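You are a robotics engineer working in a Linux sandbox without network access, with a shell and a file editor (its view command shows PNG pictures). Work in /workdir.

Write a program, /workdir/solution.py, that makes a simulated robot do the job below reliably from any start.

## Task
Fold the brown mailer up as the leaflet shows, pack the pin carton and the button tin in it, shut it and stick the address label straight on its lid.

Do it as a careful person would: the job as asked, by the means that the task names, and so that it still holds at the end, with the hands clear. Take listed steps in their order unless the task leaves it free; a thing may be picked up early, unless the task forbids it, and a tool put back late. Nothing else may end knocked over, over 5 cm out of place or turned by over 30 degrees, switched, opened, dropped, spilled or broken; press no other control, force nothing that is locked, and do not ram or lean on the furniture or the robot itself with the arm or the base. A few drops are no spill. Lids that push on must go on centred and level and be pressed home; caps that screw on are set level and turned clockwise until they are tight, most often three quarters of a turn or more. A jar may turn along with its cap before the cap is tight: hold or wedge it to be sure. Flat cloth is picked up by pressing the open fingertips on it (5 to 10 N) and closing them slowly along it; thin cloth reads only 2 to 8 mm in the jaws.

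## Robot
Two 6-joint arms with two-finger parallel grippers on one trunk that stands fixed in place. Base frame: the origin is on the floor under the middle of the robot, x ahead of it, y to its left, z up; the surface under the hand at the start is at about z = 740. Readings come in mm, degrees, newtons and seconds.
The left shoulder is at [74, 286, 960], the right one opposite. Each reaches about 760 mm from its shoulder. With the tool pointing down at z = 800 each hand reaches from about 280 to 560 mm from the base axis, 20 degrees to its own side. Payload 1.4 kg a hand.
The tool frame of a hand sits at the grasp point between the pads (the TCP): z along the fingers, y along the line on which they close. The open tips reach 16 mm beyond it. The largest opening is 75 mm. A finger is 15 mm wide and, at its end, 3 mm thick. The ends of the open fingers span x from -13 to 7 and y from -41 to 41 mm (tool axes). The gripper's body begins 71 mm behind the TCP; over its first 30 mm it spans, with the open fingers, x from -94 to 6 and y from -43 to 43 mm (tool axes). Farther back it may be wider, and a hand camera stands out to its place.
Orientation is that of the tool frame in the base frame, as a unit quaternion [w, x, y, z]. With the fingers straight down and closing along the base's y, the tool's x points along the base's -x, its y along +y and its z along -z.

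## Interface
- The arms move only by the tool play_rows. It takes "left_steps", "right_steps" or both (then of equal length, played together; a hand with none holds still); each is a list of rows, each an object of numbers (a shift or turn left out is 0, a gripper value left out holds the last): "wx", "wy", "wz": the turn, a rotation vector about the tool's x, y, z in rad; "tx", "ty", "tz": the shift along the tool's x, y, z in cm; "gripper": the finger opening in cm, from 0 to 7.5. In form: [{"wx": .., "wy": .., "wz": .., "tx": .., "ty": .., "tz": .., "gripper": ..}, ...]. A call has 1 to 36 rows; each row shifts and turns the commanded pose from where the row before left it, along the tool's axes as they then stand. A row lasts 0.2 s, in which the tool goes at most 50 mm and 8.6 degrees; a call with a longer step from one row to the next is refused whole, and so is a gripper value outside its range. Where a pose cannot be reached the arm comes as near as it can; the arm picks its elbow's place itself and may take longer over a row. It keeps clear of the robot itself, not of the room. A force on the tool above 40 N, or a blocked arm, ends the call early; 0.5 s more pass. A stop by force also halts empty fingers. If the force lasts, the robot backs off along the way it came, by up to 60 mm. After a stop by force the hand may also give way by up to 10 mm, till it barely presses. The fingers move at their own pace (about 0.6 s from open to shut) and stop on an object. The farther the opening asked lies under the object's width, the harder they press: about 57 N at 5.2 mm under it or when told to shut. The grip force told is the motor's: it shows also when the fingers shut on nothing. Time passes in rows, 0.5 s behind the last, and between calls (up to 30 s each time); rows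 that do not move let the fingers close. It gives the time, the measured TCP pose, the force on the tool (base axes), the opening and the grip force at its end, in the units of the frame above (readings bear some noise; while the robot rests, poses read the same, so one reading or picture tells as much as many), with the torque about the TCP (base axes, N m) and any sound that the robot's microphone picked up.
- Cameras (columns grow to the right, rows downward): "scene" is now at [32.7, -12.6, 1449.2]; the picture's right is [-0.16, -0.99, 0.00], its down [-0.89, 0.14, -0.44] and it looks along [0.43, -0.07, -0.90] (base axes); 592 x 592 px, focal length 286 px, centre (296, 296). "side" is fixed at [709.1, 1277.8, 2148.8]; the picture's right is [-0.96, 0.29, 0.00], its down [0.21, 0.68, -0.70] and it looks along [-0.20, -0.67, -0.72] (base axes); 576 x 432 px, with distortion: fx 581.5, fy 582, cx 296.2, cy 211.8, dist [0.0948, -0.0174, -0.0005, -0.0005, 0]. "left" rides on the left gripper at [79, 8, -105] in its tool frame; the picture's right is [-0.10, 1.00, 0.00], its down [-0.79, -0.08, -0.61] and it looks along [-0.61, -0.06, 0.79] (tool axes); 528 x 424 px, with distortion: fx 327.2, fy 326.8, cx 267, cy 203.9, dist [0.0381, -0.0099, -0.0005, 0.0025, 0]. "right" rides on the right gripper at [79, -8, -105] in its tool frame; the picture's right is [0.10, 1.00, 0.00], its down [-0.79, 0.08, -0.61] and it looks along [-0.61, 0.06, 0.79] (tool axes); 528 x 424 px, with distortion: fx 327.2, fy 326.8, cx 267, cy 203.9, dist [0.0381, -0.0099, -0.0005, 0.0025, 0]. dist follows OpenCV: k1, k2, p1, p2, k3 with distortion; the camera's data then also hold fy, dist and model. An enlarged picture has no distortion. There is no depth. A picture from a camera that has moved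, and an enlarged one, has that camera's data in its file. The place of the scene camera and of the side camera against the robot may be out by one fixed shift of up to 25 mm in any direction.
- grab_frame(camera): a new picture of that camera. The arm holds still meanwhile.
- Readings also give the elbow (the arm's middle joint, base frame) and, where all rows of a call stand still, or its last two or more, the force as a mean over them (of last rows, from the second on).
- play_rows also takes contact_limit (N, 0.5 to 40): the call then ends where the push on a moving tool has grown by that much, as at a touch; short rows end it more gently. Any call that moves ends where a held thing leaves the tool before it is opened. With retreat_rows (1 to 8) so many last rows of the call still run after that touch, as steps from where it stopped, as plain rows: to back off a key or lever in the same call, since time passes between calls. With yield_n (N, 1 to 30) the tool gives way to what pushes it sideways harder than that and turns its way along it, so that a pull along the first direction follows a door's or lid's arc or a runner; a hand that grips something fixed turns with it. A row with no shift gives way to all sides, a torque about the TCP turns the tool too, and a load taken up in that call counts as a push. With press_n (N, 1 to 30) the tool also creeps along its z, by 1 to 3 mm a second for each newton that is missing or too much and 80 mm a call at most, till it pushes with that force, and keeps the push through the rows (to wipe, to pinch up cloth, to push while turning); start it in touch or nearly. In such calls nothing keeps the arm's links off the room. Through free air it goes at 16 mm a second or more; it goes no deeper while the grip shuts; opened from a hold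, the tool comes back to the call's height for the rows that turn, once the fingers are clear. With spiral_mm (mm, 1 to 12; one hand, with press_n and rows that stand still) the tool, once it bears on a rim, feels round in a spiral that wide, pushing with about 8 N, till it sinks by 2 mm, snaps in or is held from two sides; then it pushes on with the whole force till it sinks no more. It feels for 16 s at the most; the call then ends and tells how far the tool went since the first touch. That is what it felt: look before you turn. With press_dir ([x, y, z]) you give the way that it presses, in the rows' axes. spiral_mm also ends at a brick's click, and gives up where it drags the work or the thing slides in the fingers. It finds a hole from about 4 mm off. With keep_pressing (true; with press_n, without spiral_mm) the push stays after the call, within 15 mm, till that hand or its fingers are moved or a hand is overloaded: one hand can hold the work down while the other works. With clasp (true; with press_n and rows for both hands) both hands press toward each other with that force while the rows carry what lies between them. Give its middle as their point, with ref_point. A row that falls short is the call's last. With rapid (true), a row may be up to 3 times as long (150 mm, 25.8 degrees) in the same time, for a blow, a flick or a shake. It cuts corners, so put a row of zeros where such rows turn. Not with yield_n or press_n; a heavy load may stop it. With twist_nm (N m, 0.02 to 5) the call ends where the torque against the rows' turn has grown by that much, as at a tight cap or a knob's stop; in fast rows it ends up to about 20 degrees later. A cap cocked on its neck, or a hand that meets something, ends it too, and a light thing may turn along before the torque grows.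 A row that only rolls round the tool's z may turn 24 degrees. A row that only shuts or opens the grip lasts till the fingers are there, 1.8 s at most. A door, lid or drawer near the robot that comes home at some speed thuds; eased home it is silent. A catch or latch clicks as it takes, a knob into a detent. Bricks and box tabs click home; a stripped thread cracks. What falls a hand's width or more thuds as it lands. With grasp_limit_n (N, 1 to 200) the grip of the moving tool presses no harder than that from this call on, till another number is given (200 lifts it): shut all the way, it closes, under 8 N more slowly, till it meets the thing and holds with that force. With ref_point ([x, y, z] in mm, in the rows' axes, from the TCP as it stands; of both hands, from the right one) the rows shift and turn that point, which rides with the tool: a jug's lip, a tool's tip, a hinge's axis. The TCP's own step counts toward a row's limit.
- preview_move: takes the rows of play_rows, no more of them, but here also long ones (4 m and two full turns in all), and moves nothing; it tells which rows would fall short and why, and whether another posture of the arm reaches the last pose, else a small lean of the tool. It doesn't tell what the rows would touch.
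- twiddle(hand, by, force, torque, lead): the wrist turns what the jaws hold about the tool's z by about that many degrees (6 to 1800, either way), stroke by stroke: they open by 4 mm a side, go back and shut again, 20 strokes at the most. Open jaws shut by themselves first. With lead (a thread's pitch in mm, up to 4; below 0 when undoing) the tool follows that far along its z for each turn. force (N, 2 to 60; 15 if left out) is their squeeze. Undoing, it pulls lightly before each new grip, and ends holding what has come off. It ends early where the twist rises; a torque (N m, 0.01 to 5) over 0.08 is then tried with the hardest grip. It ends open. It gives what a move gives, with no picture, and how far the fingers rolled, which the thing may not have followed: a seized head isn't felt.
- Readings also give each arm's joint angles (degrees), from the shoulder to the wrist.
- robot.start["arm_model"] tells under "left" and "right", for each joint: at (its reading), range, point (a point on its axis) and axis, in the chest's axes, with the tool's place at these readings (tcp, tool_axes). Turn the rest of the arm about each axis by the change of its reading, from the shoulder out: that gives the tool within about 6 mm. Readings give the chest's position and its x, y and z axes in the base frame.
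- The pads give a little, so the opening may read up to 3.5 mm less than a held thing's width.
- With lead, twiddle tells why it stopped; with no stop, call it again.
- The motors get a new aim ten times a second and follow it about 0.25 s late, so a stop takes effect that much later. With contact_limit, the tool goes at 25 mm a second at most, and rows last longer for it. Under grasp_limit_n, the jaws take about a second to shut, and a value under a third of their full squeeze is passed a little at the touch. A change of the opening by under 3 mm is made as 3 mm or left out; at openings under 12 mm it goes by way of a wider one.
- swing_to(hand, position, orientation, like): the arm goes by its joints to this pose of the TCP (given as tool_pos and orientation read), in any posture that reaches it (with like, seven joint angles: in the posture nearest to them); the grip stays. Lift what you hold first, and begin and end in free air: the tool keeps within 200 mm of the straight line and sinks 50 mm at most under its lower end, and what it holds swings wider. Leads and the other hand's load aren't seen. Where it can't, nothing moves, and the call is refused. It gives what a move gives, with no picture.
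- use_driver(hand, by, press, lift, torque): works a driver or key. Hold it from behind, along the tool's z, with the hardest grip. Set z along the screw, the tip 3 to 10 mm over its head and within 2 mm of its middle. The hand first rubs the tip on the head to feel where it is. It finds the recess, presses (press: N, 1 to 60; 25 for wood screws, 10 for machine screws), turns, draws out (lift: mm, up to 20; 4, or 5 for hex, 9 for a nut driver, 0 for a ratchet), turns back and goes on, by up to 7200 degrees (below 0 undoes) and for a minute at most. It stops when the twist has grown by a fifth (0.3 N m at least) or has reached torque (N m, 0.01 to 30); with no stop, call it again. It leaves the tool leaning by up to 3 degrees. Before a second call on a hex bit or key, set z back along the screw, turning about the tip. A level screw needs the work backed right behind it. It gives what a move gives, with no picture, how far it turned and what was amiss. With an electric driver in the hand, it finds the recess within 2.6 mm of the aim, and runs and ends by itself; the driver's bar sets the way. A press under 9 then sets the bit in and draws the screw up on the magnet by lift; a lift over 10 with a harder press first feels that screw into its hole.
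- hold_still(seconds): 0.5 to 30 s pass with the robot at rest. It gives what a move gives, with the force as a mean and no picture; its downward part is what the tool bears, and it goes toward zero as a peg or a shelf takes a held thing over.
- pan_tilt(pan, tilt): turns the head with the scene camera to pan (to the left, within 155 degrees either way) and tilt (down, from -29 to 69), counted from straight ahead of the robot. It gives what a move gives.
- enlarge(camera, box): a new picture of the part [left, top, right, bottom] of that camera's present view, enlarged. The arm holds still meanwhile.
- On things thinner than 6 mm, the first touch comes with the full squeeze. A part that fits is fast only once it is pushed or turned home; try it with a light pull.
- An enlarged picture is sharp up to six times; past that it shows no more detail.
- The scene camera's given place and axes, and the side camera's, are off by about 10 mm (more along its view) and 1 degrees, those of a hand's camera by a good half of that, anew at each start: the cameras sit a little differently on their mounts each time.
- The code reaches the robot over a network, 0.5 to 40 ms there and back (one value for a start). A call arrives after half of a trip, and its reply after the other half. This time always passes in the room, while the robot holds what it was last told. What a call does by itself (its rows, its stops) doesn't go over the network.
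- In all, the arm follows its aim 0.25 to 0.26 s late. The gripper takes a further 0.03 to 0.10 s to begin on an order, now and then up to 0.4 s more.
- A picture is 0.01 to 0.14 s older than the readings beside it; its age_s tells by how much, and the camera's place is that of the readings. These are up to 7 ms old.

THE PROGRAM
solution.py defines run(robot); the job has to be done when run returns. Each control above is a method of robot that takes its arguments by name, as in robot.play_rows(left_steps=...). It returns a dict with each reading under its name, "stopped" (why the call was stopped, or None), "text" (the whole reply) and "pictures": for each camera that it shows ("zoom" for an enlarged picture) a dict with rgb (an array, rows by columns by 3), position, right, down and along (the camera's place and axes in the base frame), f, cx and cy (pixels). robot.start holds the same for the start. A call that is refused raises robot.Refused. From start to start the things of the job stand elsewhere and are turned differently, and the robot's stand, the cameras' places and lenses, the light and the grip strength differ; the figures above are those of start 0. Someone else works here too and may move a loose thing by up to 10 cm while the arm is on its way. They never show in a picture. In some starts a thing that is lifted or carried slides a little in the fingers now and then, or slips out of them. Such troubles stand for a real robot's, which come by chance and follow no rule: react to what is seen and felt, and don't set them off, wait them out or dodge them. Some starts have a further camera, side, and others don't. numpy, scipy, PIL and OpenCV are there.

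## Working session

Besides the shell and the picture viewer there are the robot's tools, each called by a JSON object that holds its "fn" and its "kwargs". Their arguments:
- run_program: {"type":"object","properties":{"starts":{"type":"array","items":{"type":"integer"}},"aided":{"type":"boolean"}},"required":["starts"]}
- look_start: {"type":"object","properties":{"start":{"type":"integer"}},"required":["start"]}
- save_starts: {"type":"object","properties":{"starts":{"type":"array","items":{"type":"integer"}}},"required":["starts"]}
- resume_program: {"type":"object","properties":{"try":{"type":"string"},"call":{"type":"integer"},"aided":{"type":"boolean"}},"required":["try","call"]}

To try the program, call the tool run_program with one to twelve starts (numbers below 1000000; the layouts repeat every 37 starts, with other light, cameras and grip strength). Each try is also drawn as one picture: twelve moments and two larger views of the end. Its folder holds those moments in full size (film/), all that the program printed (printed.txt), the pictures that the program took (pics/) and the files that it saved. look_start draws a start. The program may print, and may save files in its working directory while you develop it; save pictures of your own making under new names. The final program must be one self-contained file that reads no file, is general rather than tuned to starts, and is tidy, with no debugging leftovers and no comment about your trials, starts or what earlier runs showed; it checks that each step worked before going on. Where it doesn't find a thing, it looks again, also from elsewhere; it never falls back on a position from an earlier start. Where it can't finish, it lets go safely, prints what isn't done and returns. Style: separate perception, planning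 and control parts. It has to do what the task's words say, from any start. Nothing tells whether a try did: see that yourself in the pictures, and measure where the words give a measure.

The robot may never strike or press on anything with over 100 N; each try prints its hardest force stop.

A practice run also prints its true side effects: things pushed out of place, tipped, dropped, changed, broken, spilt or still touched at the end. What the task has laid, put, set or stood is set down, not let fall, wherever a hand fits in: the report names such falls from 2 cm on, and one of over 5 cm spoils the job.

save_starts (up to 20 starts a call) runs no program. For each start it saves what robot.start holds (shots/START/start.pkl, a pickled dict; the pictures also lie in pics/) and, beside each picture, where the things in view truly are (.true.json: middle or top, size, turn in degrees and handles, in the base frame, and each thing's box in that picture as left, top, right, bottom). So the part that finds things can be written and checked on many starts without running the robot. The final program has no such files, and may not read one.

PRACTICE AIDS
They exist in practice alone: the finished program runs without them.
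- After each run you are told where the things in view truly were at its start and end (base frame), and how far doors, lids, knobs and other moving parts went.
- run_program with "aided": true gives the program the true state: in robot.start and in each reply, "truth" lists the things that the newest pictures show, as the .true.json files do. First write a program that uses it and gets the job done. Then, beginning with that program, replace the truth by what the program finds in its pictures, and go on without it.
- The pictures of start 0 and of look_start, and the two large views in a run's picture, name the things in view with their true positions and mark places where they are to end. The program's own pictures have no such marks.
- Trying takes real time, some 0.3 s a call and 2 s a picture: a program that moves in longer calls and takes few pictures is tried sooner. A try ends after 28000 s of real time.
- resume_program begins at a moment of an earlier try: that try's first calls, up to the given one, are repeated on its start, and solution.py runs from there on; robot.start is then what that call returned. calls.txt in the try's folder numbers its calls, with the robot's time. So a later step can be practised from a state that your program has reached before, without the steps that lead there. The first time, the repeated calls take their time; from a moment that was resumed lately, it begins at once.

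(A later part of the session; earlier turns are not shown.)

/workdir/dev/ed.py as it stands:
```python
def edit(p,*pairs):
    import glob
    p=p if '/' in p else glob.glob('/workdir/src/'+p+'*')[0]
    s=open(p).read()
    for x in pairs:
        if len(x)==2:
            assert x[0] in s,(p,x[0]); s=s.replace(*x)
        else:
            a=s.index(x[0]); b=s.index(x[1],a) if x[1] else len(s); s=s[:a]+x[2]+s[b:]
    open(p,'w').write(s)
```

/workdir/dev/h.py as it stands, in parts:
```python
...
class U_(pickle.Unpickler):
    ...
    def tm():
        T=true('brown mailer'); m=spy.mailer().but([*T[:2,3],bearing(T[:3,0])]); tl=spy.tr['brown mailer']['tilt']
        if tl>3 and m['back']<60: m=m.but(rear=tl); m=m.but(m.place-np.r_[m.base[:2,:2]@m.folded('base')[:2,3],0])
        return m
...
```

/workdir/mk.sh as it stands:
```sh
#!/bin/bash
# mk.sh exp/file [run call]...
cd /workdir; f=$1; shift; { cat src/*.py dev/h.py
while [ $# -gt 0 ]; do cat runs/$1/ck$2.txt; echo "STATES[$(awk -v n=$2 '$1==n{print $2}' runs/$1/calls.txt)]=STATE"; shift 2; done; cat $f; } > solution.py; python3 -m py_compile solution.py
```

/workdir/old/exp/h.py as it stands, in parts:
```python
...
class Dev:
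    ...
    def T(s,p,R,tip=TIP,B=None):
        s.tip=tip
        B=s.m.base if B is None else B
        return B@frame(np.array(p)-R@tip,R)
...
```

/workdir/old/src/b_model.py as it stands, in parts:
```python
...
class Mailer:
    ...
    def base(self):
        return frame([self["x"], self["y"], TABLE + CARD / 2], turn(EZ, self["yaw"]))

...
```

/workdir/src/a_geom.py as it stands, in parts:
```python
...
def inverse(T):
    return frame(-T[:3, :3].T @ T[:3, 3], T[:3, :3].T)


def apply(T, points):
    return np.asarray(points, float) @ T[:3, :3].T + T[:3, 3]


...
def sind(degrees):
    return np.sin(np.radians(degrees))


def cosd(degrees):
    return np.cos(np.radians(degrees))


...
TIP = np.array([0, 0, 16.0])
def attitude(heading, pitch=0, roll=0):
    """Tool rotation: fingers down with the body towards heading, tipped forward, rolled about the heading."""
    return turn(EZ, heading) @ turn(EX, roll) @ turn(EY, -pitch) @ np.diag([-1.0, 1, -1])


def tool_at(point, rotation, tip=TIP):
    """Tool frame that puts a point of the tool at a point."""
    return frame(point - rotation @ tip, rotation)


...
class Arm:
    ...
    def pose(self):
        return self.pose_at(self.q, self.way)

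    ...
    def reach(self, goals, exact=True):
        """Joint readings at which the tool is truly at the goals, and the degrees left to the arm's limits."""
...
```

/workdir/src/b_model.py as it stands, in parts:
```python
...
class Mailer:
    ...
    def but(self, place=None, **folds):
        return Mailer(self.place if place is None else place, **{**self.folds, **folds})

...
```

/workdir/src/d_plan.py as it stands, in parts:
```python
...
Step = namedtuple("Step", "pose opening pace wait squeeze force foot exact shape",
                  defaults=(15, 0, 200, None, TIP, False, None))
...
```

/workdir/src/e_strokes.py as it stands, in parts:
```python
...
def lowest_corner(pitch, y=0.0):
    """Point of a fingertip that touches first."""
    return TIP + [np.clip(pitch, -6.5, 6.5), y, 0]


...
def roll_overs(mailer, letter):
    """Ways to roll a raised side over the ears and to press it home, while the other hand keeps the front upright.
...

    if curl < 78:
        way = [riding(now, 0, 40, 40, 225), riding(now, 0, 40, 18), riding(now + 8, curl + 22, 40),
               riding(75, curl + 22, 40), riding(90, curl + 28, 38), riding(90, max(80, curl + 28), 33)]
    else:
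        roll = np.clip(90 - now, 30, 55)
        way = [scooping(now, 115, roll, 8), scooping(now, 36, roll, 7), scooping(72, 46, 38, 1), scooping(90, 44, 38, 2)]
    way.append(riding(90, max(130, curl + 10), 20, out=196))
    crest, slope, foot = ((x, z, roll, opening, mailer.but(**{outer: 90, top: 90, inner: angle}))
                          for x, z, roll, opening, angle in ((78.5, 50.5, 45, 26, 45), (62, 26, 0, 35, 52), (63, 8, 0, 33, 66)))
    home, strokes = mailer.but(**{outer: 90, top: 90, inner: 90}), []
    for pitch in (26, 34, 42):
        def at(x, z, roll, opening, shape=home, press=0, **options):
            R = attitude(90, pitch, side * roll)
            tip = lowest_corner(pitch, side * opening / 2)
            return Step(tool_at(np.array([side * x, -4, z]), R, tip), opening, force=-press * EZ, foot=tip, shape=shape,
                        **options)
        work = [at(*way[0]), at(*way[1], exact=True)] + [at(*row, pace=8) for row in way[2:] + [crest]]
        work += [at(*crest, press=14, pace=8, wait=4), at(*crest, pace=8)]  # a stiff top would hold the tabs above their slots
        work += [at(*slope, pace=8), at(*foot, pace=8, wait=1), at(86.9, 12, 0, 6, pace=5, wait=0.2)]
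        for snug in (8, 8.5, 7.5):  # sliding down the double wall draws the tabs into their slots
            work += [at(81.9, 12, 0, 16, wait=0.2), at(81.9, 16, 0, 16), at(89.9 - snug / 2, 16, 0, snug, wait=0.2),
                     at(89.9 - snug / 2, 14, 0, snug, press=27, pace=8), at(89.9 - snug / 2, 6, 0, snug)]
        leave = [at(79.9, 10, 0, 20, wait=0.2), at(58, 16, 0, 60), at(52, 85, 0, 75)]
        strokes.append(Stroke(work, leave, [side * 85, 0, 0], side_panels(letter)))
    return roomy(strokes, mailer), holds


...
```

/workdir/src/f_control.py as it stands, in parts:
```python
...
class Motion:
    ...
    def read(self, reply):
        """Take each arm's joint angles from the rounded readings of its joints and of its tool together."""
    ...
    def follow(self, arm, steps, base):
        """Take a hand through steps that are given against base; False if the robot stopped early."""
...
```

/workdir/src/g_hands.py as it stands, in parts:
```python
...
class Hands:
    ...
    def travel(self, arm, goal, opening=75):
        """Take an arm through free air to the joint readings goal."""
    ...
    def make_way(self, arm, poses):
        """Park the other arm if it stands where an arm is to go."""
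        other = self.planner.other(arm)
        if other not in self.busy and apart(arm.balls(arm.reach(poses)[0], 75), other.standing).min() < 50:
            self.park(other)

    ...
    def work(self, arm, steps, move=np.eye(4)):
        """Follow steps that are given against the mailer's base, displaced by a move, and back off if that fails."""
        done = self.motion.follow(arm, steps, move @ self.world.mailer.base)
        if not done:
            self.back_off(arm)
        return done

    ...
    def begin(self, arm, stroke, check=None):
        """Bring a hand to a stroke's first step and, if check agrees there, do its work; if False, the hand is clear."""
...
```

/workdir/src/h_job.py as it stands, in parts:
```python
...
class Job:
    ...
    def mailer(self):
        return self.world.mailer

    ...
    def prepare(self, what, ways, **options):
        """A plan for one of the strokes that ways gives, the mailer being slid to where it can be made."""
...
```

```bash
cd /workdir && grep -h -i "click" runs/12[234]_*/trace.txt | sed 's/! [0-9]*//' | sort | uniq -c | sort -rn | head -5; awk '/^#.*oL=/{f=1} f' runs/124_start16/trace.txt | grep -v '^[0-9]* t=[0-9]* B=[^a-z]*$' | sed 's/ B=\[[^]]*\],[0-9.]*//' | awk '/n=31/{f=1} f' | cut -c1-150 | head -28;  awk '/^#.*oL=/{f=1} f' runs/124_start14/trace.txt | grep -v '^[0-9]* t=[0-9]* B=[^a-z]*$' | sed 's/ B=\[[^]]*\],[0-9.]*//' | awk '/n=31/{f=1} f' | cut -c1-150 | sed -n 8,24p
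```

```text
     50     ['heard: click, click']
  do l z=[ 0.5  0.6 -0.6] at=[-246.   -8.   60.] n=31 hold [ 41. -65.  51.]
580 t=1550 r tip=[81 -71 89] e=[1 -0 0] F=[0 -0 2] w=28  
583 t=1552 r tip=[31 -60 41] e=[1 1 1] F=[1 -4 2] w=28  
584 t=1553 r tip=[30 -60 41] e=[-0 1 1] F=[2 -3 3] w=28  
586 t=1555 r tip=[31 -61 39] e=[0 -1 -1] F=[-0 3 -2] w=28  
587 t=1557 r tip=[31 -62 39] e=[1 -1 -1] F=[-1 4 1] w=3 front=78 
588 t=1559 r tip=[32 -54 38] e=[-7 4 6] F=[0 -4 1] w=3 front=90 
589 t=1564 l tip=[-237 1 49] e=[-0 -1 -1] F=[-1 -1 3] w=45 r tip=[32 -54 38] e=[-7 3 6] F=[-0 -4 3] w=3  
592 t=1566 l tip=[-197 2 41] e=[-1 -0 -0] F=[-2 -2 3] w=45  
593 t=1567 l tip=[-196 4 42] e=[-0 1 1] F=[-1 0 4] w=45  
594 t=1568 l tip=[-196 2 41] e=[-1 -0 -1] F=[-1 0 2] w=45  
595 t=1575 l tip=[-89 9 42] e=[-2 1 -1] F=[4 0 1] w=26 r tip=[34 -53 38] e=[-7 -0 5] F=[-1 -2 0] w=3 tL=98 oL=88 iL=41 feL=89 beL=89 
596 t=1582 l tip=[-91 5 36] e=[29 32 40] F=[-1 -1 18] w=27 iL=39 
597 t=1588 l tip=[-79 11 16] e=[4 6 4] F=[1 0 4] w=33 r tip=[30 -55 38] e=[-6 -0 5] F=[2 -1 5] w=3 iL=53 oL=90 tL=99 
598 t=1590 l tip=[-90 10 16] e=[3 4 1] F=[4 4 -3] w=9 r tip=[30 -55 38] e=[-6 -1 5] F=[1 -1 6] w=3 iL=111 tL=69 
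599 t=1592 l tip=[-90 7 16] e=[2 1 0] F=[0 0 -3] w=17 iL=107 
600 t=1595 l tip=[-91 5 19] e=[1 -1 -0] F=[-2 -1 -1] w=9 r tip=[31 -55 38] e=[-6 -1 5] F=[2 -1 4] w=3 iL=111 
601 t=1600 l tip=[-89 6 16] e=[1 -0 0] F=[2 1 -3] w=16 iL=106 
602 t=1602 l tip=[-89 7 19] e=[1 -0 -1] F=[1 1 -1] w=9 iL=111 
603 t=1607 l tip=[-87 9 16] e=[1 -1 0] F=[2 3 -4] w=16 r tip=[33 -54 38] e=[-6 -2 5] F=[0 -1 4] w=3 iL=106 
604 t=1609 l tip=[-88 10 18] e=[-0 -0 -1] F=[1 1 0] w=9 iL=111 
605 t=1613 l tip=[-89 9 14] e=[-2 -1 4] F=[-2 -3 10] w=9  
606 t=1615 l tip=[-87 11 15] e=[1 1 2] F=[-1 -1 -1] w=20 iL=106 
607 t=1618 l tip=[-88 10 88] e=[-1 0 -0] F=[0 0 -2] w=75  
608 t=1623 l tip=[-450 -107 252] e=[1 -1 -0] F=[2 -2 -2] w=75  
609 t=1626 r tip=[28 -56 40] e=[-3 -5 -1] F=[0 2 -2] w=26 front=89 
610 t=1628 r tip=[80 -58 88] e=[-0 -3 -2] F=[-1 1 -2] w=30  
611 t=1633 r tip=[206 -140 312] e=[-1 -1 0] F=[1 2 -0] w=75  
445 t=1095 r tip=[31 -56 40] e=[-6 6 6] F=[-1 -2 2] w=2 front=89 back=87 
446 t=1100 l tip=[-235 -6 52] e=[-0 -2 -1] F=[-1 -0 2] w=45 r tip=[31 -56 40] e=[-6 5 6] F=[-0 -3 3] w=2  
   glance 171 moved 7 true 7 left 1
449 t=1102 l tip=[-195 3 44] e=[-1 0 0] F=[-2 -1 1] w=45  
450 t=1104 l tip=[-194 4 43] e=[-0 0 0] F=[-1 -0 2] w=45  
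451 t=1110 l tip=[-89 7 38] e=[-3 -2 -4] F=[5 0 -1] w=29 r tip=[32 -54 40] e=[-7 2 6] F=[-3 -3 2] w=2 tL=97 oL=88 iL=42 beL=89 feL=89 wL=-2 
452 t=1117 l tip=[-92 6 33] e=[30 21 32] F=[0 0 16] w=29  
453 t=1123 l tip=[-81 7 13] e=[2 4 2] F=[-0 0 3] w=32 r tip=[29 -56 40] e=[-6 2 6] F=[2 1 2] w=2 iL=57 
454 t=1125 l tip=[-92 7 13] e=[2 4 -2] F=[5 3 -3] w=9 r tip=[28 -56 40] e=[-5 1 6] F=[2 0 5] w=2 oL=90 iL=111 tL=69 
455 t=1127 l tip=[-93 6 13] e=[2 3 -2] F=[4 2 -3] w=17 iL=108 
456 t=1130 l tip=[-92 5 17] e=[0 -0 -2] F=[-2 -2 0] w=9 iL=110 
   ! 457 ['heard: click, click']
457 t=1133 l tip=[-92 6 13] e=[0 -1 -2] F=[-0 -0 -2] w=16 iL=98 tL=81 
458 t=1136 l tip=[-92 5 16] e=[-0 -1 -2] F=[-1 -1 -1] w=9  
459 t=1140 l tip=[-92 5 13] e=[-0 -1 -2] F=[2 0 -3] w=16  
460 t=1142 l tip=[-92 6 16] e=[-1 -1 -3] F=[0 -0 -1] w=9  
461 t=1145 l tip=[-93 6 12] e=[-1 -1 3] F=[0 0 11] w=9  
```

```bash
cd /workdir && cat /tmp/off.txt | cut -c1-260; for d in runs/124_*; do echo -n "$(grep -c click $d/trace.txt) "; done; python3 - <<'E'
import pickle
L=pickle.load(open('runs/124_start16/log.pkl','rb'))
for l in L['looks']:
    f=l['true'][1]; e=l['est'][1]
    if f['outerL']>40 and l['n']<800: print(l['n'],[(k,f[k],round(e[k])) for k in ('outerL','topL','innerL')],l['views'])
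E
sed -n 1,75p src/d_plan.py; ls runs/124_start2/ck5*
```

```text
2 0 2 1 0 2 0 2 2 2 2 2 542 [('outerL', 42.5, 41), ('topL', 1.0, 3), ('innerL', 2.1, 1)] [206, 207, 208, 209]
562 [('outerL', 42.4, 41), ('topL', 1.0, 2), ('innerL', 2.1, 2)] [212, 213, 214, 215]
579 [('outerL', 42.4, 41), ('topL', 1.0, 2), ('innerL', 2.1, 1)] [218, 219, 220, 221]
616 [('outerL', 89.5, 90), ('topL', 70.5, 82), ('innerL', 104.4, 98)] [226, 227, 228, 229]
632 [('outerL', 89.8, 90), ('topL', 69.7, 82), ('innerL', 108.8, 98)] [232, 233, 234, 235]
657 [('outerL', 52.0, 49), ('topL', 53.3, 50), ('innerL', 61.0, 62)] [240, 241, 242, 243]
674 [('outerL', 51.4, 50), ('topL', 53.3, 52), ('innerL', 61.0, 64)] [246, 247, 248, 249]
691 [('outerL', 51.4, 50), ('topL', 53.3, 52), ('innerL', 61.0, 64)] [252, 253, 254, 255]
725 [('outerL', 51.0, 50), ('topL', 53.3, 42), ('innerL', 61.0, 74)] [260, 261, 262, 263]


# =========================================================================== planning: room and reach

Step = namedtuple("Step", "pose opening pace wait squeeze force foot exact shape",
                  defaults=(15, 0, 200, None, TIP, False, None))
Step.__doc__ = """A tool pose, reached at pace (mm a row) and kept for wait (s).

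The tool exerts force with its point foot; shape is the mailer as it then is.
"""
Plan = namedtuple("Plan", "arm stroke helper hold")
Option = namedtuple("Option", "arm stroke balls score")
Lead = namedtuple("Lead", "arm spot poses balls merit")


class Stroke:
    """What one hand does, against the mailer's base: it comes to the first step, works, and leaves."""

    def __init__(self, work, leave, footing=(), touches=(), merit=0):
        self.work, self.leave, self.touches, self.merit = work, leave, touches, merit
        self.steps = work + leave
        self.footing = np.reshape(footing, (-1, 3))
        self.poses = np.array([step.pose for step in self.steps])
        self.openings = np.array([step.opening for step in self.steps], float)
        self.forces = np.array([0 if step.force is None else norm(step.force) for step in self.steps])

    @cached_property
    def swept(self):
        """Points above the table through which those corners of the mailer go that the stroke moves."""
        corners = np.array([step.shape.own_corners for step in self.work if step.shape] or [np.zeros((1, 3))])
        return corners[(corners[..., 2] > 20) & (norm(corners - corners[0]) > 10)]

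    def room(self, balls, mailer):
        """Least room between an arm's balls at each step and those panels that they are not to touch."""
        shapes, least, touched = [step.shape or mailer for step in self.steps], 500, among(self.touches)
        for shape in set(shapes):
            room = shape.distances(balls[[each is shape for each in shapes]]) - Arm.RADII[:balls.shape[1]]
            room[touched | shape.flat, :, Arm.FINGERS] = least
            least = min(least, room.min())
        return least


def roomy(strokes, mailer, least=2):
    """Those strokes in which the hand keeps clear of the mailer; more room is a merit."""
    kept = []
    for stroke in strokes:
        room = stroke.room(Arm.hand_balls(stroke.poses, stroke.openings), mailer)
        if room >= least:
            stroke.merit += 2 * min(room, 10) + min(room, 22)
            kept.append(stroke)
    return kept


def clearance(balls, solids):
    """For each row of an arm's balls, the room between them and the nearest solid."""
    return np.min([(solid.distance(balls) - Arm.RADII).min(1) for solid in solids], 0)


def apart(balls, others, part=Arm.WHOLE):
    """For each row of an arm's balls, the room between them and the other arm."""
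    balls, others, radii = balls[..., part, :], others[..., part, :], Arm.RADII[part]
    squares = (balls ** 2).sum(-1)[..., None] + (others ** 2).sum(-1)[..., None, :] - 2 * balls @ others.swapaxes(-1, -2)
    return (np.sqrt(np.abs(squares)) - radii[:, None] - radii).min((-1, -2))


def height(balls, part):
    return (balls[:, part, 2] - Arm.RADII[part]).min(1) - TABLE


def sweep(arm, start, end, mm=40, degrees=7):
    """Rows of a straight move in joint space."""
    T = linkage(np.linspace(start, end, 21), arm.side)[0]
    far, angle = gap(T[:-1], T[1:])
    count = int(max(1, np.ceil(20 * max(far.max() / mm, angle.max() / degrees))))
    return np.linspace(start, end, count + 1)[1:]
runs/124_start2/ck509.txt
runs/124_start2/ck543.txt
runs/124_start2/ck576.txt
runs/124_start2/ck596.txt
```

```bash
cd /workdir && python3 - <<'E'
exec(open('dev/ed.py').read())
edit('e',("""    crest, slope, foot = ((x, z, roll, opening, mailer.but(**{outer: 90, top: 90, inner: angle}))
                          for x, z, roll, opening, angle in ((78.5, 50.5, 45, 26, 45), (62, 26, 0, 35, 52), (63, 8, 0, 33, 66)))
""","""    slope, foot = ((x, z, 0, opening, mailer.but(**{outer: 90, top: 90, inner: angle}))
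                   for x, z, opening, angle in ((62, 26, 35, 52), (63, 8, 33, 66)))
"""),("""way[2:] + [crest]]
        work += [at(*crest, press=14, pace=8, wait=4), at(*crest, pace=8)]  # a stiff top would hold the tabs above their slots
        work += [at(*slope, pace=8), at(*foot""","""way[2:] + [slope]]
        work += [at(*foot"""))
E
cat > exp/r0.py <<'E'
QUIET=True
def setup(j,spy,letter='L'):
    global G
    side=1 if letter=='R' else -1
    plan=j.prepare('x',lambda:roll_overs(j.mailer,letter)); arm,stroke,helper,hold=plan
    pitch=np.degrees(np.arccos(-stroke.work[-1].pose[2,2])); print('pitch',pitch)
    j.hands.make_way(helper,j.mailer.base@hold.poses); j.hands.begin(helper,hold)
    j.hands.travel(arm,arm.reach(j.mailer.base@stroke.poses[0])[0],stroke.openings[0])
    def at(x,z,roll,opening,press=0,y=-4,fx=0,pitch=pitch,**o):
        R=attitude(90,pitch,side*roll); tip=lowest_corner(pitch,side*opening/2)
        return Step(tool_at(np.array([side*x,y,z]),R,tip),opening,force=np.array([side*fx,0,-press]),foot=tip,**o)
    def go(tag,*steps):
        ok=j.motion.follow(arm,list(steps),j.mailer.base); r=j.motion.reply; iB=inverse(tm().base); T=iB@arm.pose; a=spy.ang
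        o,t,i=(a[n+letter] for n in ('outer','top','inner'))
        x=93.3+57.9*cosd(o)+6.9*cosd(o+t)+59.1*cosd(o+t+i); z=57.9*sind(o)+6.9*sind(o+t)+59.1*sind(o+t+i)
        print(f"{tag:6s} tip={apply(T,TIP)} roll={np.degrees(np.arcsin(T[2,1])):.1f} F={(iB[:3,:3]@r[arm.hand+'_ft_force']).round()} w={arm.opening:.1f}/{r[arm.hand+'_finger_force']:.0f} {o}/{t}/{i} tab {x:.1f},{z:.1f} f{a['front']:.0f} b{a['back']:.0f}",'CLICK' if 'click' in r['text'] else '','' if ok else 'STOP')
    return plan,at,go
E
cat exp/r0.py > exp/r1.py; cat >> exp/r1.py <<'E'
def main(j,spy):
    plan,at,go=setup(j,spy); w=plan.stroke.work
    go('1',w[1]); go('2-4',*w[2:5]); go('5',w[5]); go('6',w[6]); go('slope',w[7]); go('foot',w[8])
    go('w14',at(81,12,0,14,pace=5,wait=.2))
    go('w6',w[9])
    go('w16',at(81.9,12,0,16,wait=.2))
    go('up',at(81.9,38,0,16),at(85.9,38,0,8,wait=.4))
    go('slide',at(85.9,34,0,8,press=20,pace=8,wait=.4))
    go('rel',at(85.9,26,0,8))
    go('open',at(81.9,26,0,16,wait=.2))
    go('roll',at(81,16,-5,18),at(85.9,16,-5,11,wait=.4))
    go('slide',at(85.9,12,-5,11,press=20,pace=8,wait=.4))
    go('rel',at(85.9,8,-5,11))
    go('open',at(81.9,12,0,18,wait=.2))
    go('roll',at(81,16,5,18),at(85.9,16,5,11,wait=.4))
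    go('slide',at(85.9,12,5,11,press=20,pace=8,wait=.4))
    go('rel',at(85.9,8,5,11))
    go('open',at(81.9,12,0,18,wait=.2))
E
./mk.sh exp/r1.py 124_start2 509
```

```text
(no output)
```

{"fn": "resume_program", "kwargs": {"try": "124_start2", "call": 509, "aided": true}}

```text
start 2: the program ran to its end; ended at 1402 s after 31 calls; force stops 0; side effects: pc box front is still touched; picture: runs/125_start2/film.png
truly, at the start (base frame, mm): brown mailer middle [505.0, 186.0, 741.0], turned 172.0 degrees; pin carton middle [539.0, 428.0, 748.0], turned -164.0 degrees; brown mailer inside top [505.0, 182.0, 743.0], turned 172.0 degrees; button tin middle [403.0, 462.0, 748.0], turned 144.0 degrees; address label middle [383.0, -162.0, 815.0], turned -94.0 degrees; brown mailer right lid wing middle [379.0, 38.0, 741.0], turned to 0.0 degrees (shut 90.0, open 0.0); brown mailer right inner wall middle [321.0, 213.0, 741.0], turned to -0.0 degrees (shut 90.0, open 0.0); brown mailer right wall top middle [352.0, 209.0, 741.0], turned to -0.0 degrees (shut 90.0, open 0.0); brown mailer right front ear middle [405.0, 284.0, 741.0], turned to -0.0 degrees (shut 90.0, open 0.0); brown mailer right back ear middle [381.0, 122.0, 741.0], turned to 0.0 degrees (shut 90.0, open 0.0); brown mailer right outer wall middle [384.0, 204.0, 741.0], turned to -0.0 degrees (shut 90.0, open 0.0); brown mailer lid middle [481.0, 23.0, 741.0], turned to -0.0 degrees (shut 90.0, open 0.0); brown mailer tuck flap middle [470.0, -53.0, 741.0], turned to -0.0 degrees (shut 90.0, open 0.0); label feeder middle [423.0, -165.0, 777.0], turned -94.0 degrees; brown mailer back wall middle [493.0, 104.0, 741.0], turned to -0.0 degrees (shut 90.0, open 0.0); brown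 mailer front wall middle [518.0, 268.0, 741.0], turned to 0.0 degrees (shut 90.0, open 0.0)
truly, at the end (base frame, mm): brown mailer middle [417.0, 135.0, 742.0], turned -91.0 degrees; pin carton middle [539.0, 428.0, 748.0], turned -164.0 degrees; brown mailer inside top [421.0, 135.0, 744.0], turned -91.0 degrees; button tin middle [403.0, 462.0, 748.0], turned 144.0 degrees; address label middle [383.0, -162.0, 815.0], turned -94.0 degrees; brown mailer left inner wall middle [417.0, 222.0, 773.0], turned to 97.2 degrees (shut 90.0, open 0.0); brown mailer left outer wall middle [417.0, 229.0, 771.0], turned to 89.6 degrees (shut 90.0, open 0.0); brown mailer left front ear middle [388.0, 226.0, 769.0], turned to 89.5 degrees (shut 90.0, open 0.0); brown mailer left wall top middle [417.0, 225.0, 801.0], turned to 82.0 degrees (shut 90.0, open 0.0); brown mailer left back ear middle [448.0, 225.0, 771.0], turned to 89.5 degrees (shut 90.0, open 0.0); brown mailer front wall middle [363.0, 136.0, 770.0], turned to 91.1 degrees (shut 90.0, open 0.0); brown mailer right front ear middle [386.0, 44.0, 769.0], turned to 86.8 degrees (shut 90.0, open 0.0); brown mailer right back ear middle [447.0, 44.0, 771.0], turned to 86.6 degrees (shut 90.0, open 0.0); brown mailer left lid wing middle [474.0, 238.0, 854.0], turned to 0.1 degrees (shut 90.0, open 0.0); brown mailer back wall middle [471.0, 135.0, 772.0], turned to 88.2 degrees (shut 90.0, open 0.0); brown mailer right outer wall middle [416.0, 13.0, 743.0], turned to 0.5 degrees (shut 90.0, open 0.0)
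truly, parts that move: brown mailer right lid wing turns from 90 (shut) to 0 (open) degrees: 0 at the start, -0.2 to 5 on the way, 0.7 at the end; brown mailer right inner wall turns from 90 (shut) to 0 (open) degrees: -0 at the start, -0 to -0 on the way, -0 at the end; brown mailer right wall top turns from 90 (shut) to 0 (open) degrees: -0 at the start, -0 to 0.8 on the way, 0.6 at the end; brown mailer right front ear turns from 90 (shut) to 0 (open) degrees: -0 at the start, -11.4 to 147.9 on the way, 86.8 at the end; brown mailer right back ear turns from 90 (shut) to 0 (open) degrees: 0 at the start, -71.9 to 147.4 on the way, 86.6 at the end; brown mailer right outer wall turns from 90 (shut) to 0 (open) degrees: -0 at the start, -0.6 to 7.6 on the way, 0.5 at the end; brown mailer lid turns from 90 (shut) to 0 (open) degrees: -0 at the start, -5.8 to 5.2 on the way, -0.3 at the end; brown mailer tuck flap turns from 90 (shut) to 0 (open) degrees: -0 at the start, -0 to 0.1 on the way, 0.1 at the end
pitch 25.999999999999996
1      tip=[-189.8   -4.3   47. ] roll=-40.2 F=[-1.  4. -2.] w=45.0/0 46.3/1.2/1.2 tab 177.0,91.3 f91 b88  
2-4    tip=[-99.3  -4.7  79.7] roll=-37.4 F=[-5.  2. -0.] w=44.8/0 90.4/14.4/11.4 tab 65.0,117.6 f91 b88  
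5      tip=[-78.2  -3.7  59. ] roll=-33.1 F=[-3. -1.  3.] w=48.8/0 90.4/66.3/11.3 tab 28.7,72.9 f91 b88  
6      tip=[-74.1  -1.7  32.3] roll=-21.1 F=[-1. -4.  5.] w=45.0/0 90.4/99.3/23.8 tab 36.8,24.1 f91 b88  
slope  tip=[-77.3  -0.3  30.7] roll=-0.7 F=[-2. -4.  3.] w=33.4/1 90.4/99.4/42.5 tab 50.0,10.0 f91 b88  
foot   tip=[-78.8  -0.3  12.8] roll=-0.4 F=[ 1. -0.  4.] w=33.3/0 90.4/99.2/54.8 tab 60.6,3.4 f91 b88  
w14    tip=[-88.   -1.7  14.7] roll=-0.0 F=[-0. -2. -1.] w=14.1/0 89.8/69.6/108.9 tab 85.3,1.3 f91 b87  
w6     tip=[-89.   -1.9  14.8] roll=0.2 F=[ 2.  4. -0.] w=8.6/37 90.0/69.9/110.2 tab 86.9,1.2 f91 b87  
w16    tip=[-89.8  -1.9  14.5] roll=0.2 F=[-0. -1. -1.] w=16.6/0 89.8/69.7/108.0 tab 84.5,1.3 f91 b87  
up     tip=[-89.2  -1.9  40.1] roll=-0.1 F=[ 0.  5. -0.] w=9.0/10 90.0/68.9/111.0 tab 86.8,1.3 f91 b87  
slide  tip=[-91.2  -7.5  31.9] roll=0.3 F=[ 1.  1. 18.] w=9.4/12 89.8/80.7/99.6 tab 86.8,-0.1 f91 b88 CLICK 
rel    tip=[-89.7  -1.5  33.3] roll=-0.1 F=[-1. -5. 17.] w=9.4/12 90.0/80.8/99.6 tab 86.9,-0.1 f91 b88  
open   tip=[-89.3  -1.2  30.3] roll=-0.0 F=[-1. -2.  2.] w=16.3/0 89.6/80.8/98.4 tab 85.7,-0.0 f91 b88  
roll   tip=[-89.6  -4.   19.4] roll=3.8 F=[-3.  2.  4.] w=9.4/47 90.4/80.6/99.9 tab 87.0,-0.1 f91 b88  
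slide  tip=[-90.6 -10.3  12.3] roll=4.0 F=[-5. -3. 26.] w=9.4/46 90.4/80.5/99.9 tab 86.9,-0.1 f91 b88  
rel    tip=[-89.5  -4.   16.9] roll=3.8 F=[ -7. -12.  23.] w=9.4/47 90.4/80.6/99.8 tab 86.9,-0.1 f91 b88  
open   tip=[-90.9  -4.1  14.1] roll=0.2 F=[ 2.  3. -2.] w=18.2/0 89.6/80.6/98.6 tab 85.7,-0.0 f91 b88  
roll   tip=[-89.3  -4.2  17.2] roll=-5.0 F=[ 1. -1. -2.] w=13.8/0 89.6/81.5/97.7 tab 85.6,-0.1 f91 b88  
slide  tip=[-90.6 -16.2   3.8] roll=-4.0 F=[5. 3. 6.] w=11.4/2 89.6/82.2/97.2 tab 85.8,-0.2 f91 b88  
rel    tip=[-89.1 -10.7   7.1] roll=-4.5 F=[ 0. -2. -5.] w=11.4/4 89.6/82.0/97.2 tab 85.6,-0.2 f91 b88  
open   tip=[-88.4  -2.5  15. ] roll=-0.2 F=[-1. -1. -2.] w=18.4/0 89.6/82.0/97.2 tab 85.6,-0.2 f91 b88  
real 168 cpu 2
```

```bash
cd /workdir; cat /tmp/off.txt | cut -c1-230
```

```text
0  :(370,-160,-70) W:(390,-160,-60)llllll(410,-140,-70)l E:l(430,-0,-90)rrlll B: S:lrlrr P:rl Wi:rrrrl T:l L:rl sim 1468 cpu 93
1  :(330,-20,-70) W:(410,20,-90)lrrll(390,20,-100)rrl(350,-59,-80)l(350,-40,-70)ll E:l(350,-40,-90)rrrlll B: S:lrl(430,-1,-91)lrr P:ll Wi:rrrrl(410,-20,-90)l T:l L:rr sim 1717 cpu 113
3  :(389,-40,-110) W:rrrrrlr E:rrrl(430,-40,-90)lll B: S:lllrr P:ll Wi:rrrrl(390,-20,-90)l T:r L:rl sim 1498 cpu 89
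2  :(429,140,-121) W:lrrrl(531,140,-120)rl(530,60,-29)l E:l(430,180,-90)rrrl(430,141,-81)ll B: S:lrll(550,-20,-80)rl(430,241,-81)r P:ll Wi:rl(430,40,-90)rrrl(430,40,-80)l T:l L:rl sim 1607 cpu 131
4  :(390,-20,-70) W:llllll E:rrll(430,-0,-91)l B: S:lrlrl(450,21,-89)r P:lll Wi:rrrrl(430,-0,-89)l T:r L:rl sim 1396 cpu 87
5  :(390,-20,-69) W:lllll(389,-20,-60)ll(430,-20,-71)l E:l(430,20,-91)rrll B: S:lrlrr P:lll Wi:rrrrl(409,0,-90)l T:l L:rl sim 1439 cpu 98
6  :(330,61,-100) W:(391,-20,-99)rrrrrl(349,-0,-71)ll E:l(370,40,-91)rrrll B: S:lrlrr P:ll Wi:rrrrl(430,-20,-90)l T:r L:rl sim 1514 cpu 93
7  :(409,60,-119) W:rrrrl(451,119,-120)rr E:rl(470,79,-90)rl(450,100,-100)rl(470,80,-100)lll B: S:lrll(491,181,-100)rl(470,180,-89)r P:llll Wi:rl(430,0,-91)rrrl T:l L:rl sim 1663 cpu 123
8  :(330,-20,-79) W:(390,19,-80)llllll(370,0,-110)rr E:rrl(430,-20,-90)rrll B: S:lllrl(450,20,-90)r P:lll Wi:rrrrl(430,-21,-90)l T:l L:rl sim 1617 cpu 112
10  :(390,-40,-110) W:rrrrrr E:rl(430,0,-90)rl(430,41,-90)lll(429,1,-90)ll B: S:lllrr P:ll Wi:rrrrl T:l L:l(430,0,-80)rl sim 1521 cpu 102
9  :(330,80,-80) W:(331,121,-170)llllrl(315,60,-110)ll(310,20,-80)l(330,80,-70)l E:l(330,-1,-100)rrrll B: S:ll(370,-0,-100)lll(370,0,-90)rr P:ll Wi:rrrrl T:r L:ll sim 1626 cpu 146
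11  :(390,40,-71) W:lllll(411,59,-50)ll(530,60,-30)l E:l(490,120,-100)rrl(450,61,-89)lll B: S:lrll(410,60,-89)rl(390,20,-90)r P:ll Wi:rrrrl(429,-40,-90)l T:r L:rr sim 1535 cpu 108
12  :(330,59,-100) W:(390,60,-99)rrrrrl(330,0,-71)ll(309,60,-100)l(310,120,-90)r E:rrl(411,41,-90)rrlll B: S:lrll(411,100,-91)rr P:ll Wi:rl(430,-0,-90)rrrl(450,-20,-91)l(410,-20,-90)l T:l L:rr sim 1736 cpu 135
14  :(390,-61,-111) W:rrrrl(370,-100,-81)l(411,-60,-70)ll(390,-41,-80)l E:rrll B: S:l(390,-40,-90)lllrr P:ll Wi:rrrrl T:r L:rr sim 1430 cpu 94
13  :(331,80,-100) W:(369,120,-110)rrrrl(310,125,-97)l(290,141,-92)(270,200,-100)r(274,160,-90)(330,120,-110)r E:l(310,160,-80)rrrrlll(330,81,-101)ll B: S:lll(351,60,-100)ll(370,240,-51)rr P:llllllll FAIL Trouble('packing the butt
15  :(330,81,-80) W:lllll(371,59,-60)ll E:l(410,100,-89)rrrl(431,120,-90)rlll B: S:lrll(450,160,-90)rr P:ll Wi:rl(430,-1,-89)rrrl T:l L:rl sim 1624 cpu 105
16  :(331,81,-102) W:(350,120,-80)llll(350,79,-89)rl(371,40,-69)ll E:l(450,20,-89)rrl(450,60,-90)rl(451,40,-80)rll B: S:lllrl(470,80,-70)r P:lll Wi:l(430,-1,-91)rrrrl(449,-20,-91)l T:r L:l(470,20,-90)rl sim 1762 cpu 114
17  :(390,60,-109) W:rrrrl(370,139,-109)rr E:rrl(369,60,-90)rll B: S:llll(349,101,-89)rl(390,60,-100)r P:lll Wi:rl(429,-0,-90)rrrl(410,-20,-90)l T:l L:ll sim 1539 cpu 77
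18  :(330,-20,-80) W:(350,-20,-110)rrrrl(350,19,-110)rr E:rl(430,0,-90)rrll B: S:lrll(470,40,-89)rr P:ll Wi:rrrrl(430,-0,-92)l(450,-20,-89)l T:r L:rr sim 1534 cpu 70
20  :(390,60,-110) W:rrrrl(350,41,-70)ll(411,100,-100)r E:rrll B: S:lrlrr P:ll Wi:rl(430,-1,-90)rrrl(410,-20,-90)l T:r L:rr sim 1417 cpu 57
19  :(389,20,-70) W:lllllrl(391,60,-99)r E:rrl(430,40,-91)rl(470,60,-89)rll B: S:lrll(470,81,-79)rr P:ll Wi:l(430,-0,-90)rrrrl T:l L:ll sim 1593 cpu 67
21  :(390,40,-110) W:rrrrl(390,21,-70)ll E:l(390,1,-90)rrll B: S:lllrr P:ll Wi:rrrrl T:l L:rr sim 1361 cpu 60
22  :(390,39,-110) W:rrrrl(451,60,-111)rr E:l(510,60,-100)rrrl(450,61,-90)lll B: S:lrll(451,120,-100)rr P:ll Wi:rl(430,-0,-91)rrrl T:r L:rr sim 1548 cpu 77
23  :(390,20,-110) W:rrrrl(390,-39,-61)ll(370,-21,-80)l E:l(391,40,-89)rrll B: S:lllrr P:ll Wi:rrrrl(431,-0,-89)l T:r L:rr sim 1419 cpu 55
24  :(391,-41,-110) W:rrrrrr E:rl(430,-41,-90)rlll B: S:lllrr P:ll Wi:rrrrl T:r L:l(470,0,-90)rr sim 1394 cpu 48
25  : W:lllllll(330,-20,-80)ll E:l(330,20,-101)rrl(390,20,-90)rlll B: S:lllrr P:ll Wi:rrrrl T:l L:lr sim 1519 cpu 51
26  :(371,140,-110) W:rrrrl(369,140,-50)ll(350,221,-121)r E:l(349,160,-100)rl(370,120,-90)rll B: S:l(371,81,-101)lrll(349,60,-89)rl(370,100,-89)r P:ll Wi:rl(409,20,-90)rrrl T:r L:rl sim 1553 cpu 72
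27  :(284,-64,-60)(330,-41,-80) W:(330,-60,-110)rrrrl(310,-40,-70)ll(410,-60,-60)l E:l(371,20,-80)rrrl(350,-1,-81)lll B: S:l(330,-1,-100)lll(370,-0,-90)ll(351,60,-90)rl(370,60,-81)r P:llll Wi:rrrrl(410,-21,-90)l T:l L:rl sim 1799 
28  : W:rrrrrl(410,0,-59)ll(391,-19,-79)l E:rrrlll B: S:l(430,0,-90)lrlrr P:lll Wi:rrrrl T:r L:rl sim 1507 cpu 44
29  :(430,99,-60) W:lllll(470,60,-60)ll(491,-21,-71)l(510,-61,-70)l E:l(530,-20,-90)rrrrll B: S:ll(511,-20,-80)llrl(589,-60,-80)r P:l(450,20,-89)ll Wi:rrrrl(449,20,-81)l T:l L:ll sim 1620 cpu 56
30  :(390,-20,-109) W:rrrrl(430,-59,-70)ll(390,-41,-80)l(389,-80,-79)l E:rrlll B: S:l(430,-1,-90)lrlrr P:lll Wi:rrrrl(410,-20,-90)l T:l L:rl sim 1515 cpu 51
31  :(469,-20,-50) W:llllll(470,-19,-70)l E:l(490,61,-100)rrrl(531,19,-79)rl(510,0,-80)lll B: S:l(510,41,-90)ll(470,59,-91)rll(529,-19,-80)rl(570,0,-79)r P:l(429,-0,-90)ll Wi:rrrrl T:l L:lr sim 1674 cpu 59
32  :(390,20,-70) W:lllllrl E:l(430,20,-90)rrrrll B: S:llll(490,60,-90)l(471,80,-80)rr P:ll Wi:l(429,1,-90)rrrrl(431,-40,-90)l T:l L:rl sim 1576 cpu 59
34  : W:(350,-60,-111)rrrrl(310,-20,-80)ll(351,-20,-71)l E:rrll(370,-40,-80)lll B: S:l(410,-81,-90)llll(430,1,-89)rr P:ll Wi:rrrrl(409,-20,-91)l T:r L:rr sim 1554 cpu 56
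33  :(330,40,-80) W:(410,41,-101)rrrrrl(311,-0,-80)ll(330,20,-80)l E:l(331,59,-100)rl(370,40,-90)rrll B: S:l(391,60,-90)lrlrr P:ll Wi:rrrrl(430,-0,-90)l T:l L:ll sim 1633 cpu 68
35  :(410,40,-60) W:llllll(389,-20,-80)l E:l(370,1,-100)rrrlll B: S:lrll(431,0,-90)rr P:ll Wi:rrrrl(409,-20,-91)l T:r L:rr sim 1508 cpu 56
36  :(390,19,-70) W:llllll E:l(430,20,-90)rrrl(411,40,-90)rlll B: S:lrll(430,80,-80)rr P:ll Wi:rl(431,-1,-90)rrrl T:l L:rr sim 1565 cpu 63

real	27m3.682s
user	49m57.311s
sys	1m51.760s
```

```bash
cd /workdir && cat exp/r0.py > exp/r1.py; cat >> exp/r1.py <<'E'
def main(j,spy):
    plan,at,go=setup(j,spy); w=plan.stroke.work
    go('1',w[1]); go('2-6',*w[2:7],at(78.5,50.5,45,26,pace=8),at(78.5,50.5,45,26,press=14,pace=8,wait=2)); go('foot',at(78.5,50.5,45,26,pace=8),w[7],w[8])
    go('w14',at(82,12,0,14,pace=5,wait=.2))
    for snug,z in ((8,40),(8.5,40),(7.5,40),(8,46)):
        go('up',at(82.9,z,0,14),at(85.9,z,0,snug,wait=.4))
        go('slide',at(85.9,z-2,0,snug,press=15,pace=8,wait=.2))
        go('slide',at(85.9,z-2,0,snug,press=27,pace=8,wait=.2))
        go('open',at(85.9,z-12,0,snug),at(82.9,z-12,0,14,wait=.2))
E
./mk.sh exp/r1.py 124_start2 509
```

```text
(no output)
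```

{"fn": "resume_program", "kwargs": {"try": "124_start2", "call": 509, "aided": true}}

```text
start 2: the program ran to its end; ended at 1408 s after 29 calls; force stops 0; side effects: pc box front is still touched; pc box left side is still touched; pc box left inner is still touched; picture: runs/126_start2/film.png
truly, at the start (base frame, mm): brown mailer middle [505.0, 186.0, 741.0], turned 172.0 degrees; pin carton middle [539.0, 428.0, 748.0], turned -164.0 degrees; brown mailer inside top [505.0, 182.0, 743.0], turned 172.0 degrees; button tin middle [403.0, 462.0, 748.0], turned 144.0 degrees; address label middle [383.0, -162.0, 815.0], turned -94.0 degrees; brown mailer right lid wing middle [379.0, 38.0, 741.0], turned to 0.0 degrees (shut 90.0, open 0.0); brown mailer right inner wall middle [321.0, 213.0, 741.0], turned to -0.0 degrees (shut 90.0, open 0.0); brown mailer right wall top middle [352.0, 209.0, 741.0], turned to -0.0 degrees (shut 90.0, open 0.0); brown mailer right front ear middle [405.0, 284.0, 741.0], turned to -0.0 degrees (shut 90.0, open 0.0); brown mailer right back ear middle [381.0, 122.0, 741.0], turned to 0.0 degrees (shut 90.0, open 0.0); brown mailer right outer wall middle [384.0, 204.0, 741.0], turned to -0.0 degrees (shut 90.0, open 0.0); brown mailer lid middle [481.0, 23.0, 741.0], turned to -0.0 degrees (shut 90.0, open 0.0); brown mailer tuck flap middle [470.0, -53.0, 741.0], turned to -0.0 degrees (shut 90.0, open 0.0); label feeder middle [423.0, -165.0, 777.0], turned -94.0 degrees; brown mailer back wall middle [493.0, 104.0, 741.0], turned to -0.0 degrees (shut 90.0, open 0.0); brown mailer front wall middle [518.0, 268.0, 741.0], turned to 0.0 degrees (shut 90.0, open 0.0)
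truly, at the end (base frame, mm): brown mailer middle [410.0, 135.0, 741.0], turned -90.0 degrees; pin carton middle [539.0, 428.0, 748.0], turned -164.0 degrees; brown mailer inside top [414.0, 135.0, 743.0], turned -90.0 degrees; button tin middle [403.0, 462.0, 748.0], turned 144.0 degrees; address label middle [383.0, -162.0, 815.0], turned -94.0 degrees; brown mailer left inner wall middle [410.0, 218.0, 775.0], turned to 113.8 degrees (shut 90.0, open 0.0); brown mailer left wall top middle [410.0, 225.0, 801.0], turned to 57.2 degrees (shut 90.0, open 0.0); brown mailer left outer wall middle [410.0, 228.0, 771.0], turned to 89.8 degrees (shut 90.0, open 0.0); brown mailer left front ear middle [381.0, 225.0, 768.0], turned to 89.5 degrees (shut 90.0, open 0.0); brown mailer front wall middle [357.0, 135.0, 770.0], turned to 91.5 degrees (shut 90.0, open 0.0); brown mailer left back ear middle [442.0, 225.0, 770.0], turned to 89.5 degrees (shut 90.0, open 0.0); brown mailer right front ear middle [381.0, 44.0, 768.0], turned to 86.8 degrees (shut 90.0, open 0.0); brown mailer left lid wing middle [469.0, 238.0, 852.0], turned to -0.1 degrees (shut 90.0, open 0.0); brown mailer right back ear middle [442.0, 44.0, 770.0], turned to 86.6 degrees (shut 90.0, open 0.0); brown mailer right outer wall middle [410.0, 12.0, 742.0], turned to 0.8 degrees (shut 90.0, open 0.0); brown mailer back wall middle [465.0, 135.0, 771.0], turned to 87.6 degrees (shut 90.0, open 0.0)
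truly, parts that move: brown mailer right lid wing turns from 90 (shut) to 0 (open) degrees: 0 at the start, 0 to 0.7 on the way, 0.7 at the end; brown mailer right inner wall turns from 90 (shut) to 0 (open) degrees: -0 at the start, -0 to -0 on the way, -0 at the end; brown mailer right wall top turns from 90 (shut) to 0 (open) degrees: -0 at the start, -0 to 0.6 on the way, 0.6 at the end; brown mailer right front ear turns from 90 (shut) to 0 (open) degrees: -0 at the start, -0 to 86.8 on the way, 86.8 at the end; brown mailer right back ear turns from 90 (shut) to 0 (open) degrees: 0 at the start, 0 to 86.6 on the way, 86.6 at the end; brown mailer right outer wall turns from 90 (shut) to 0 (open) degrees: -0 at the start, -0 to 1.2 on the way, 0.8 at the end; brown mailer lid turns from 90 (shut) to 0 (open) degrees: -0 at the start, -0.3 to -0 on the way, -0.3 at the end; brown mailer tuck flap turns from 90 (shut) to 0 (open) degrees: -0 at the start, -0 to 0.1 on the way, 0.1 at the end
pitch 25.999999999999996
1      tip=[-189.8   -3.2   46.8] roll=-40.2 F=[-1. -0. -4.] w=45.0/0 46.3/1.2/1.2 tab 177.0,91.3 f92 b88  
2-6    tip=[-88.7  -0.6  34.3] roll=-41.8 F=[ 3.  1. 18.] w=29.8/28 86.0/49.9/92.9 tab 53.5,18.1 f92 b88  
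foot   tip=[-78.7  -0.3  12.1] roll=0.1 F=[-1. -0.  3.] w=32.6/1 88.7/61.4/93.8 tab 62.6,8.3 f92 b88  
w14    tip=[-87.9   0.2  14.6] roll=0.2 F=[ 0.  1. -4.] w=13.0/1 90.3/63.1/112.4 tab 82.5,2.0 f92 b88  
up     tip=[-87.2  -1.7  40.5] roll=0.6 F=[-0.  1. -8.] w=8.3/33 90.4/59.5/120.0 tab 86.8,2.3 f92 b88  
slide  tip=[-88.6  -4.9  35. ] roll=0.8 F=[-1.  1.  7.] w=8.3/34 90.4/60.0/119.5 tab 86.8,2.2 f92 b88  
slide  tip=[-89.8 -10.   32.3] roll=1.0 F=[ 0. -1. 18.] w=8.3/34 90.4/60.0/119.5 tab 86.8,2.2 f92 b88  
open   tip=[-86.3   0.5  31.9] roll=-0.1 F=[-0.  1.  1.] w=14.2/2 89.8/56.4/114.4 tab 78.1,3.4 f92 b88  
up     tip=[-87.2  -0.5  41.6] roll=0.2 F=[-1.  4. -4.] w=9.0/12 90.5/56.0/121.7 tab 85.2,2.6 f92 b87  
slide  tip=[-88.6  -4.   38.1] roll=0.4 F=[ 1.  1. 16.] w=8.6/11 90.4/59.7/119.8 tab 86.8,2.2 f92 b88  
slide  tip=[-88.3  -1.8  37.6] roll=0.4 F=[-0.  2.  9.] w=8.2/46 90.4/60.6/119.0 tab 86.9,2.1 f92 b88  
open   tip=[-87.1  -1.5  27.9] roll=0.2 F=[-1. -1.  4.] w=14.4/1 89.9/58.6/113.3 tab 79.1,3.0 f92 b88  
up     tip=[-87.6  -3.6  37.4] roll=0.4 F=[ 0.  4. -1.] w=8.5/20 90.5/57.7/121.3 tab 86.4,2.4 f92 b88  
slide  tip=[-88.9  -7.4  34.3] roll=0.5 F=[ 1.  2. 16.] w=8.5/19 90.4/59.8/119.7 tab 86.8,2.2 f92 b88  
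slide  tip=[-90.5 -11.7  30.6] roll=0.8 F=[ 1.  3. 23.] w=8.6/20 90.4/60.6/119.0 tab 86.9,2.1 f92 b88  
open   tip=[-86.8  -3.   27.9] roll=-0.1 F=[-2. -2.  3.] w=13.8/1 89.9/57.6/114.8 tab 79.7,3.0 f92 b88  
up     tip=[-88.7  -6.3  42.4] roll=0.1 F=[-1. -1.  1.] w=9.3/7 90.5/54.4/122.0 tab 84.0,2.9 f92 b88  
slide  tip=[-89.8  -8.9  38.6] roll=0.3 F=[-0.  3. 10.] w=9.1/6 90.4/58.4/120.2 tab 86.0,2.4 f92 b88  
slide  tip=[-90.4 -15.5  31.3] roll=0.7 F=[3. 7. 6.] w=9.1/6 90.4/60.6/119.0 tab 86.9,2.1 f92 b88  
open   tip=[-87.4  -6.7  31.8] roll=-0.1 F=[-1. -4.  2.] w=14.2/1 89.8/57.2/113.8 tab 78.3,3.3 f92 b88  
real 209 cpu 1
```

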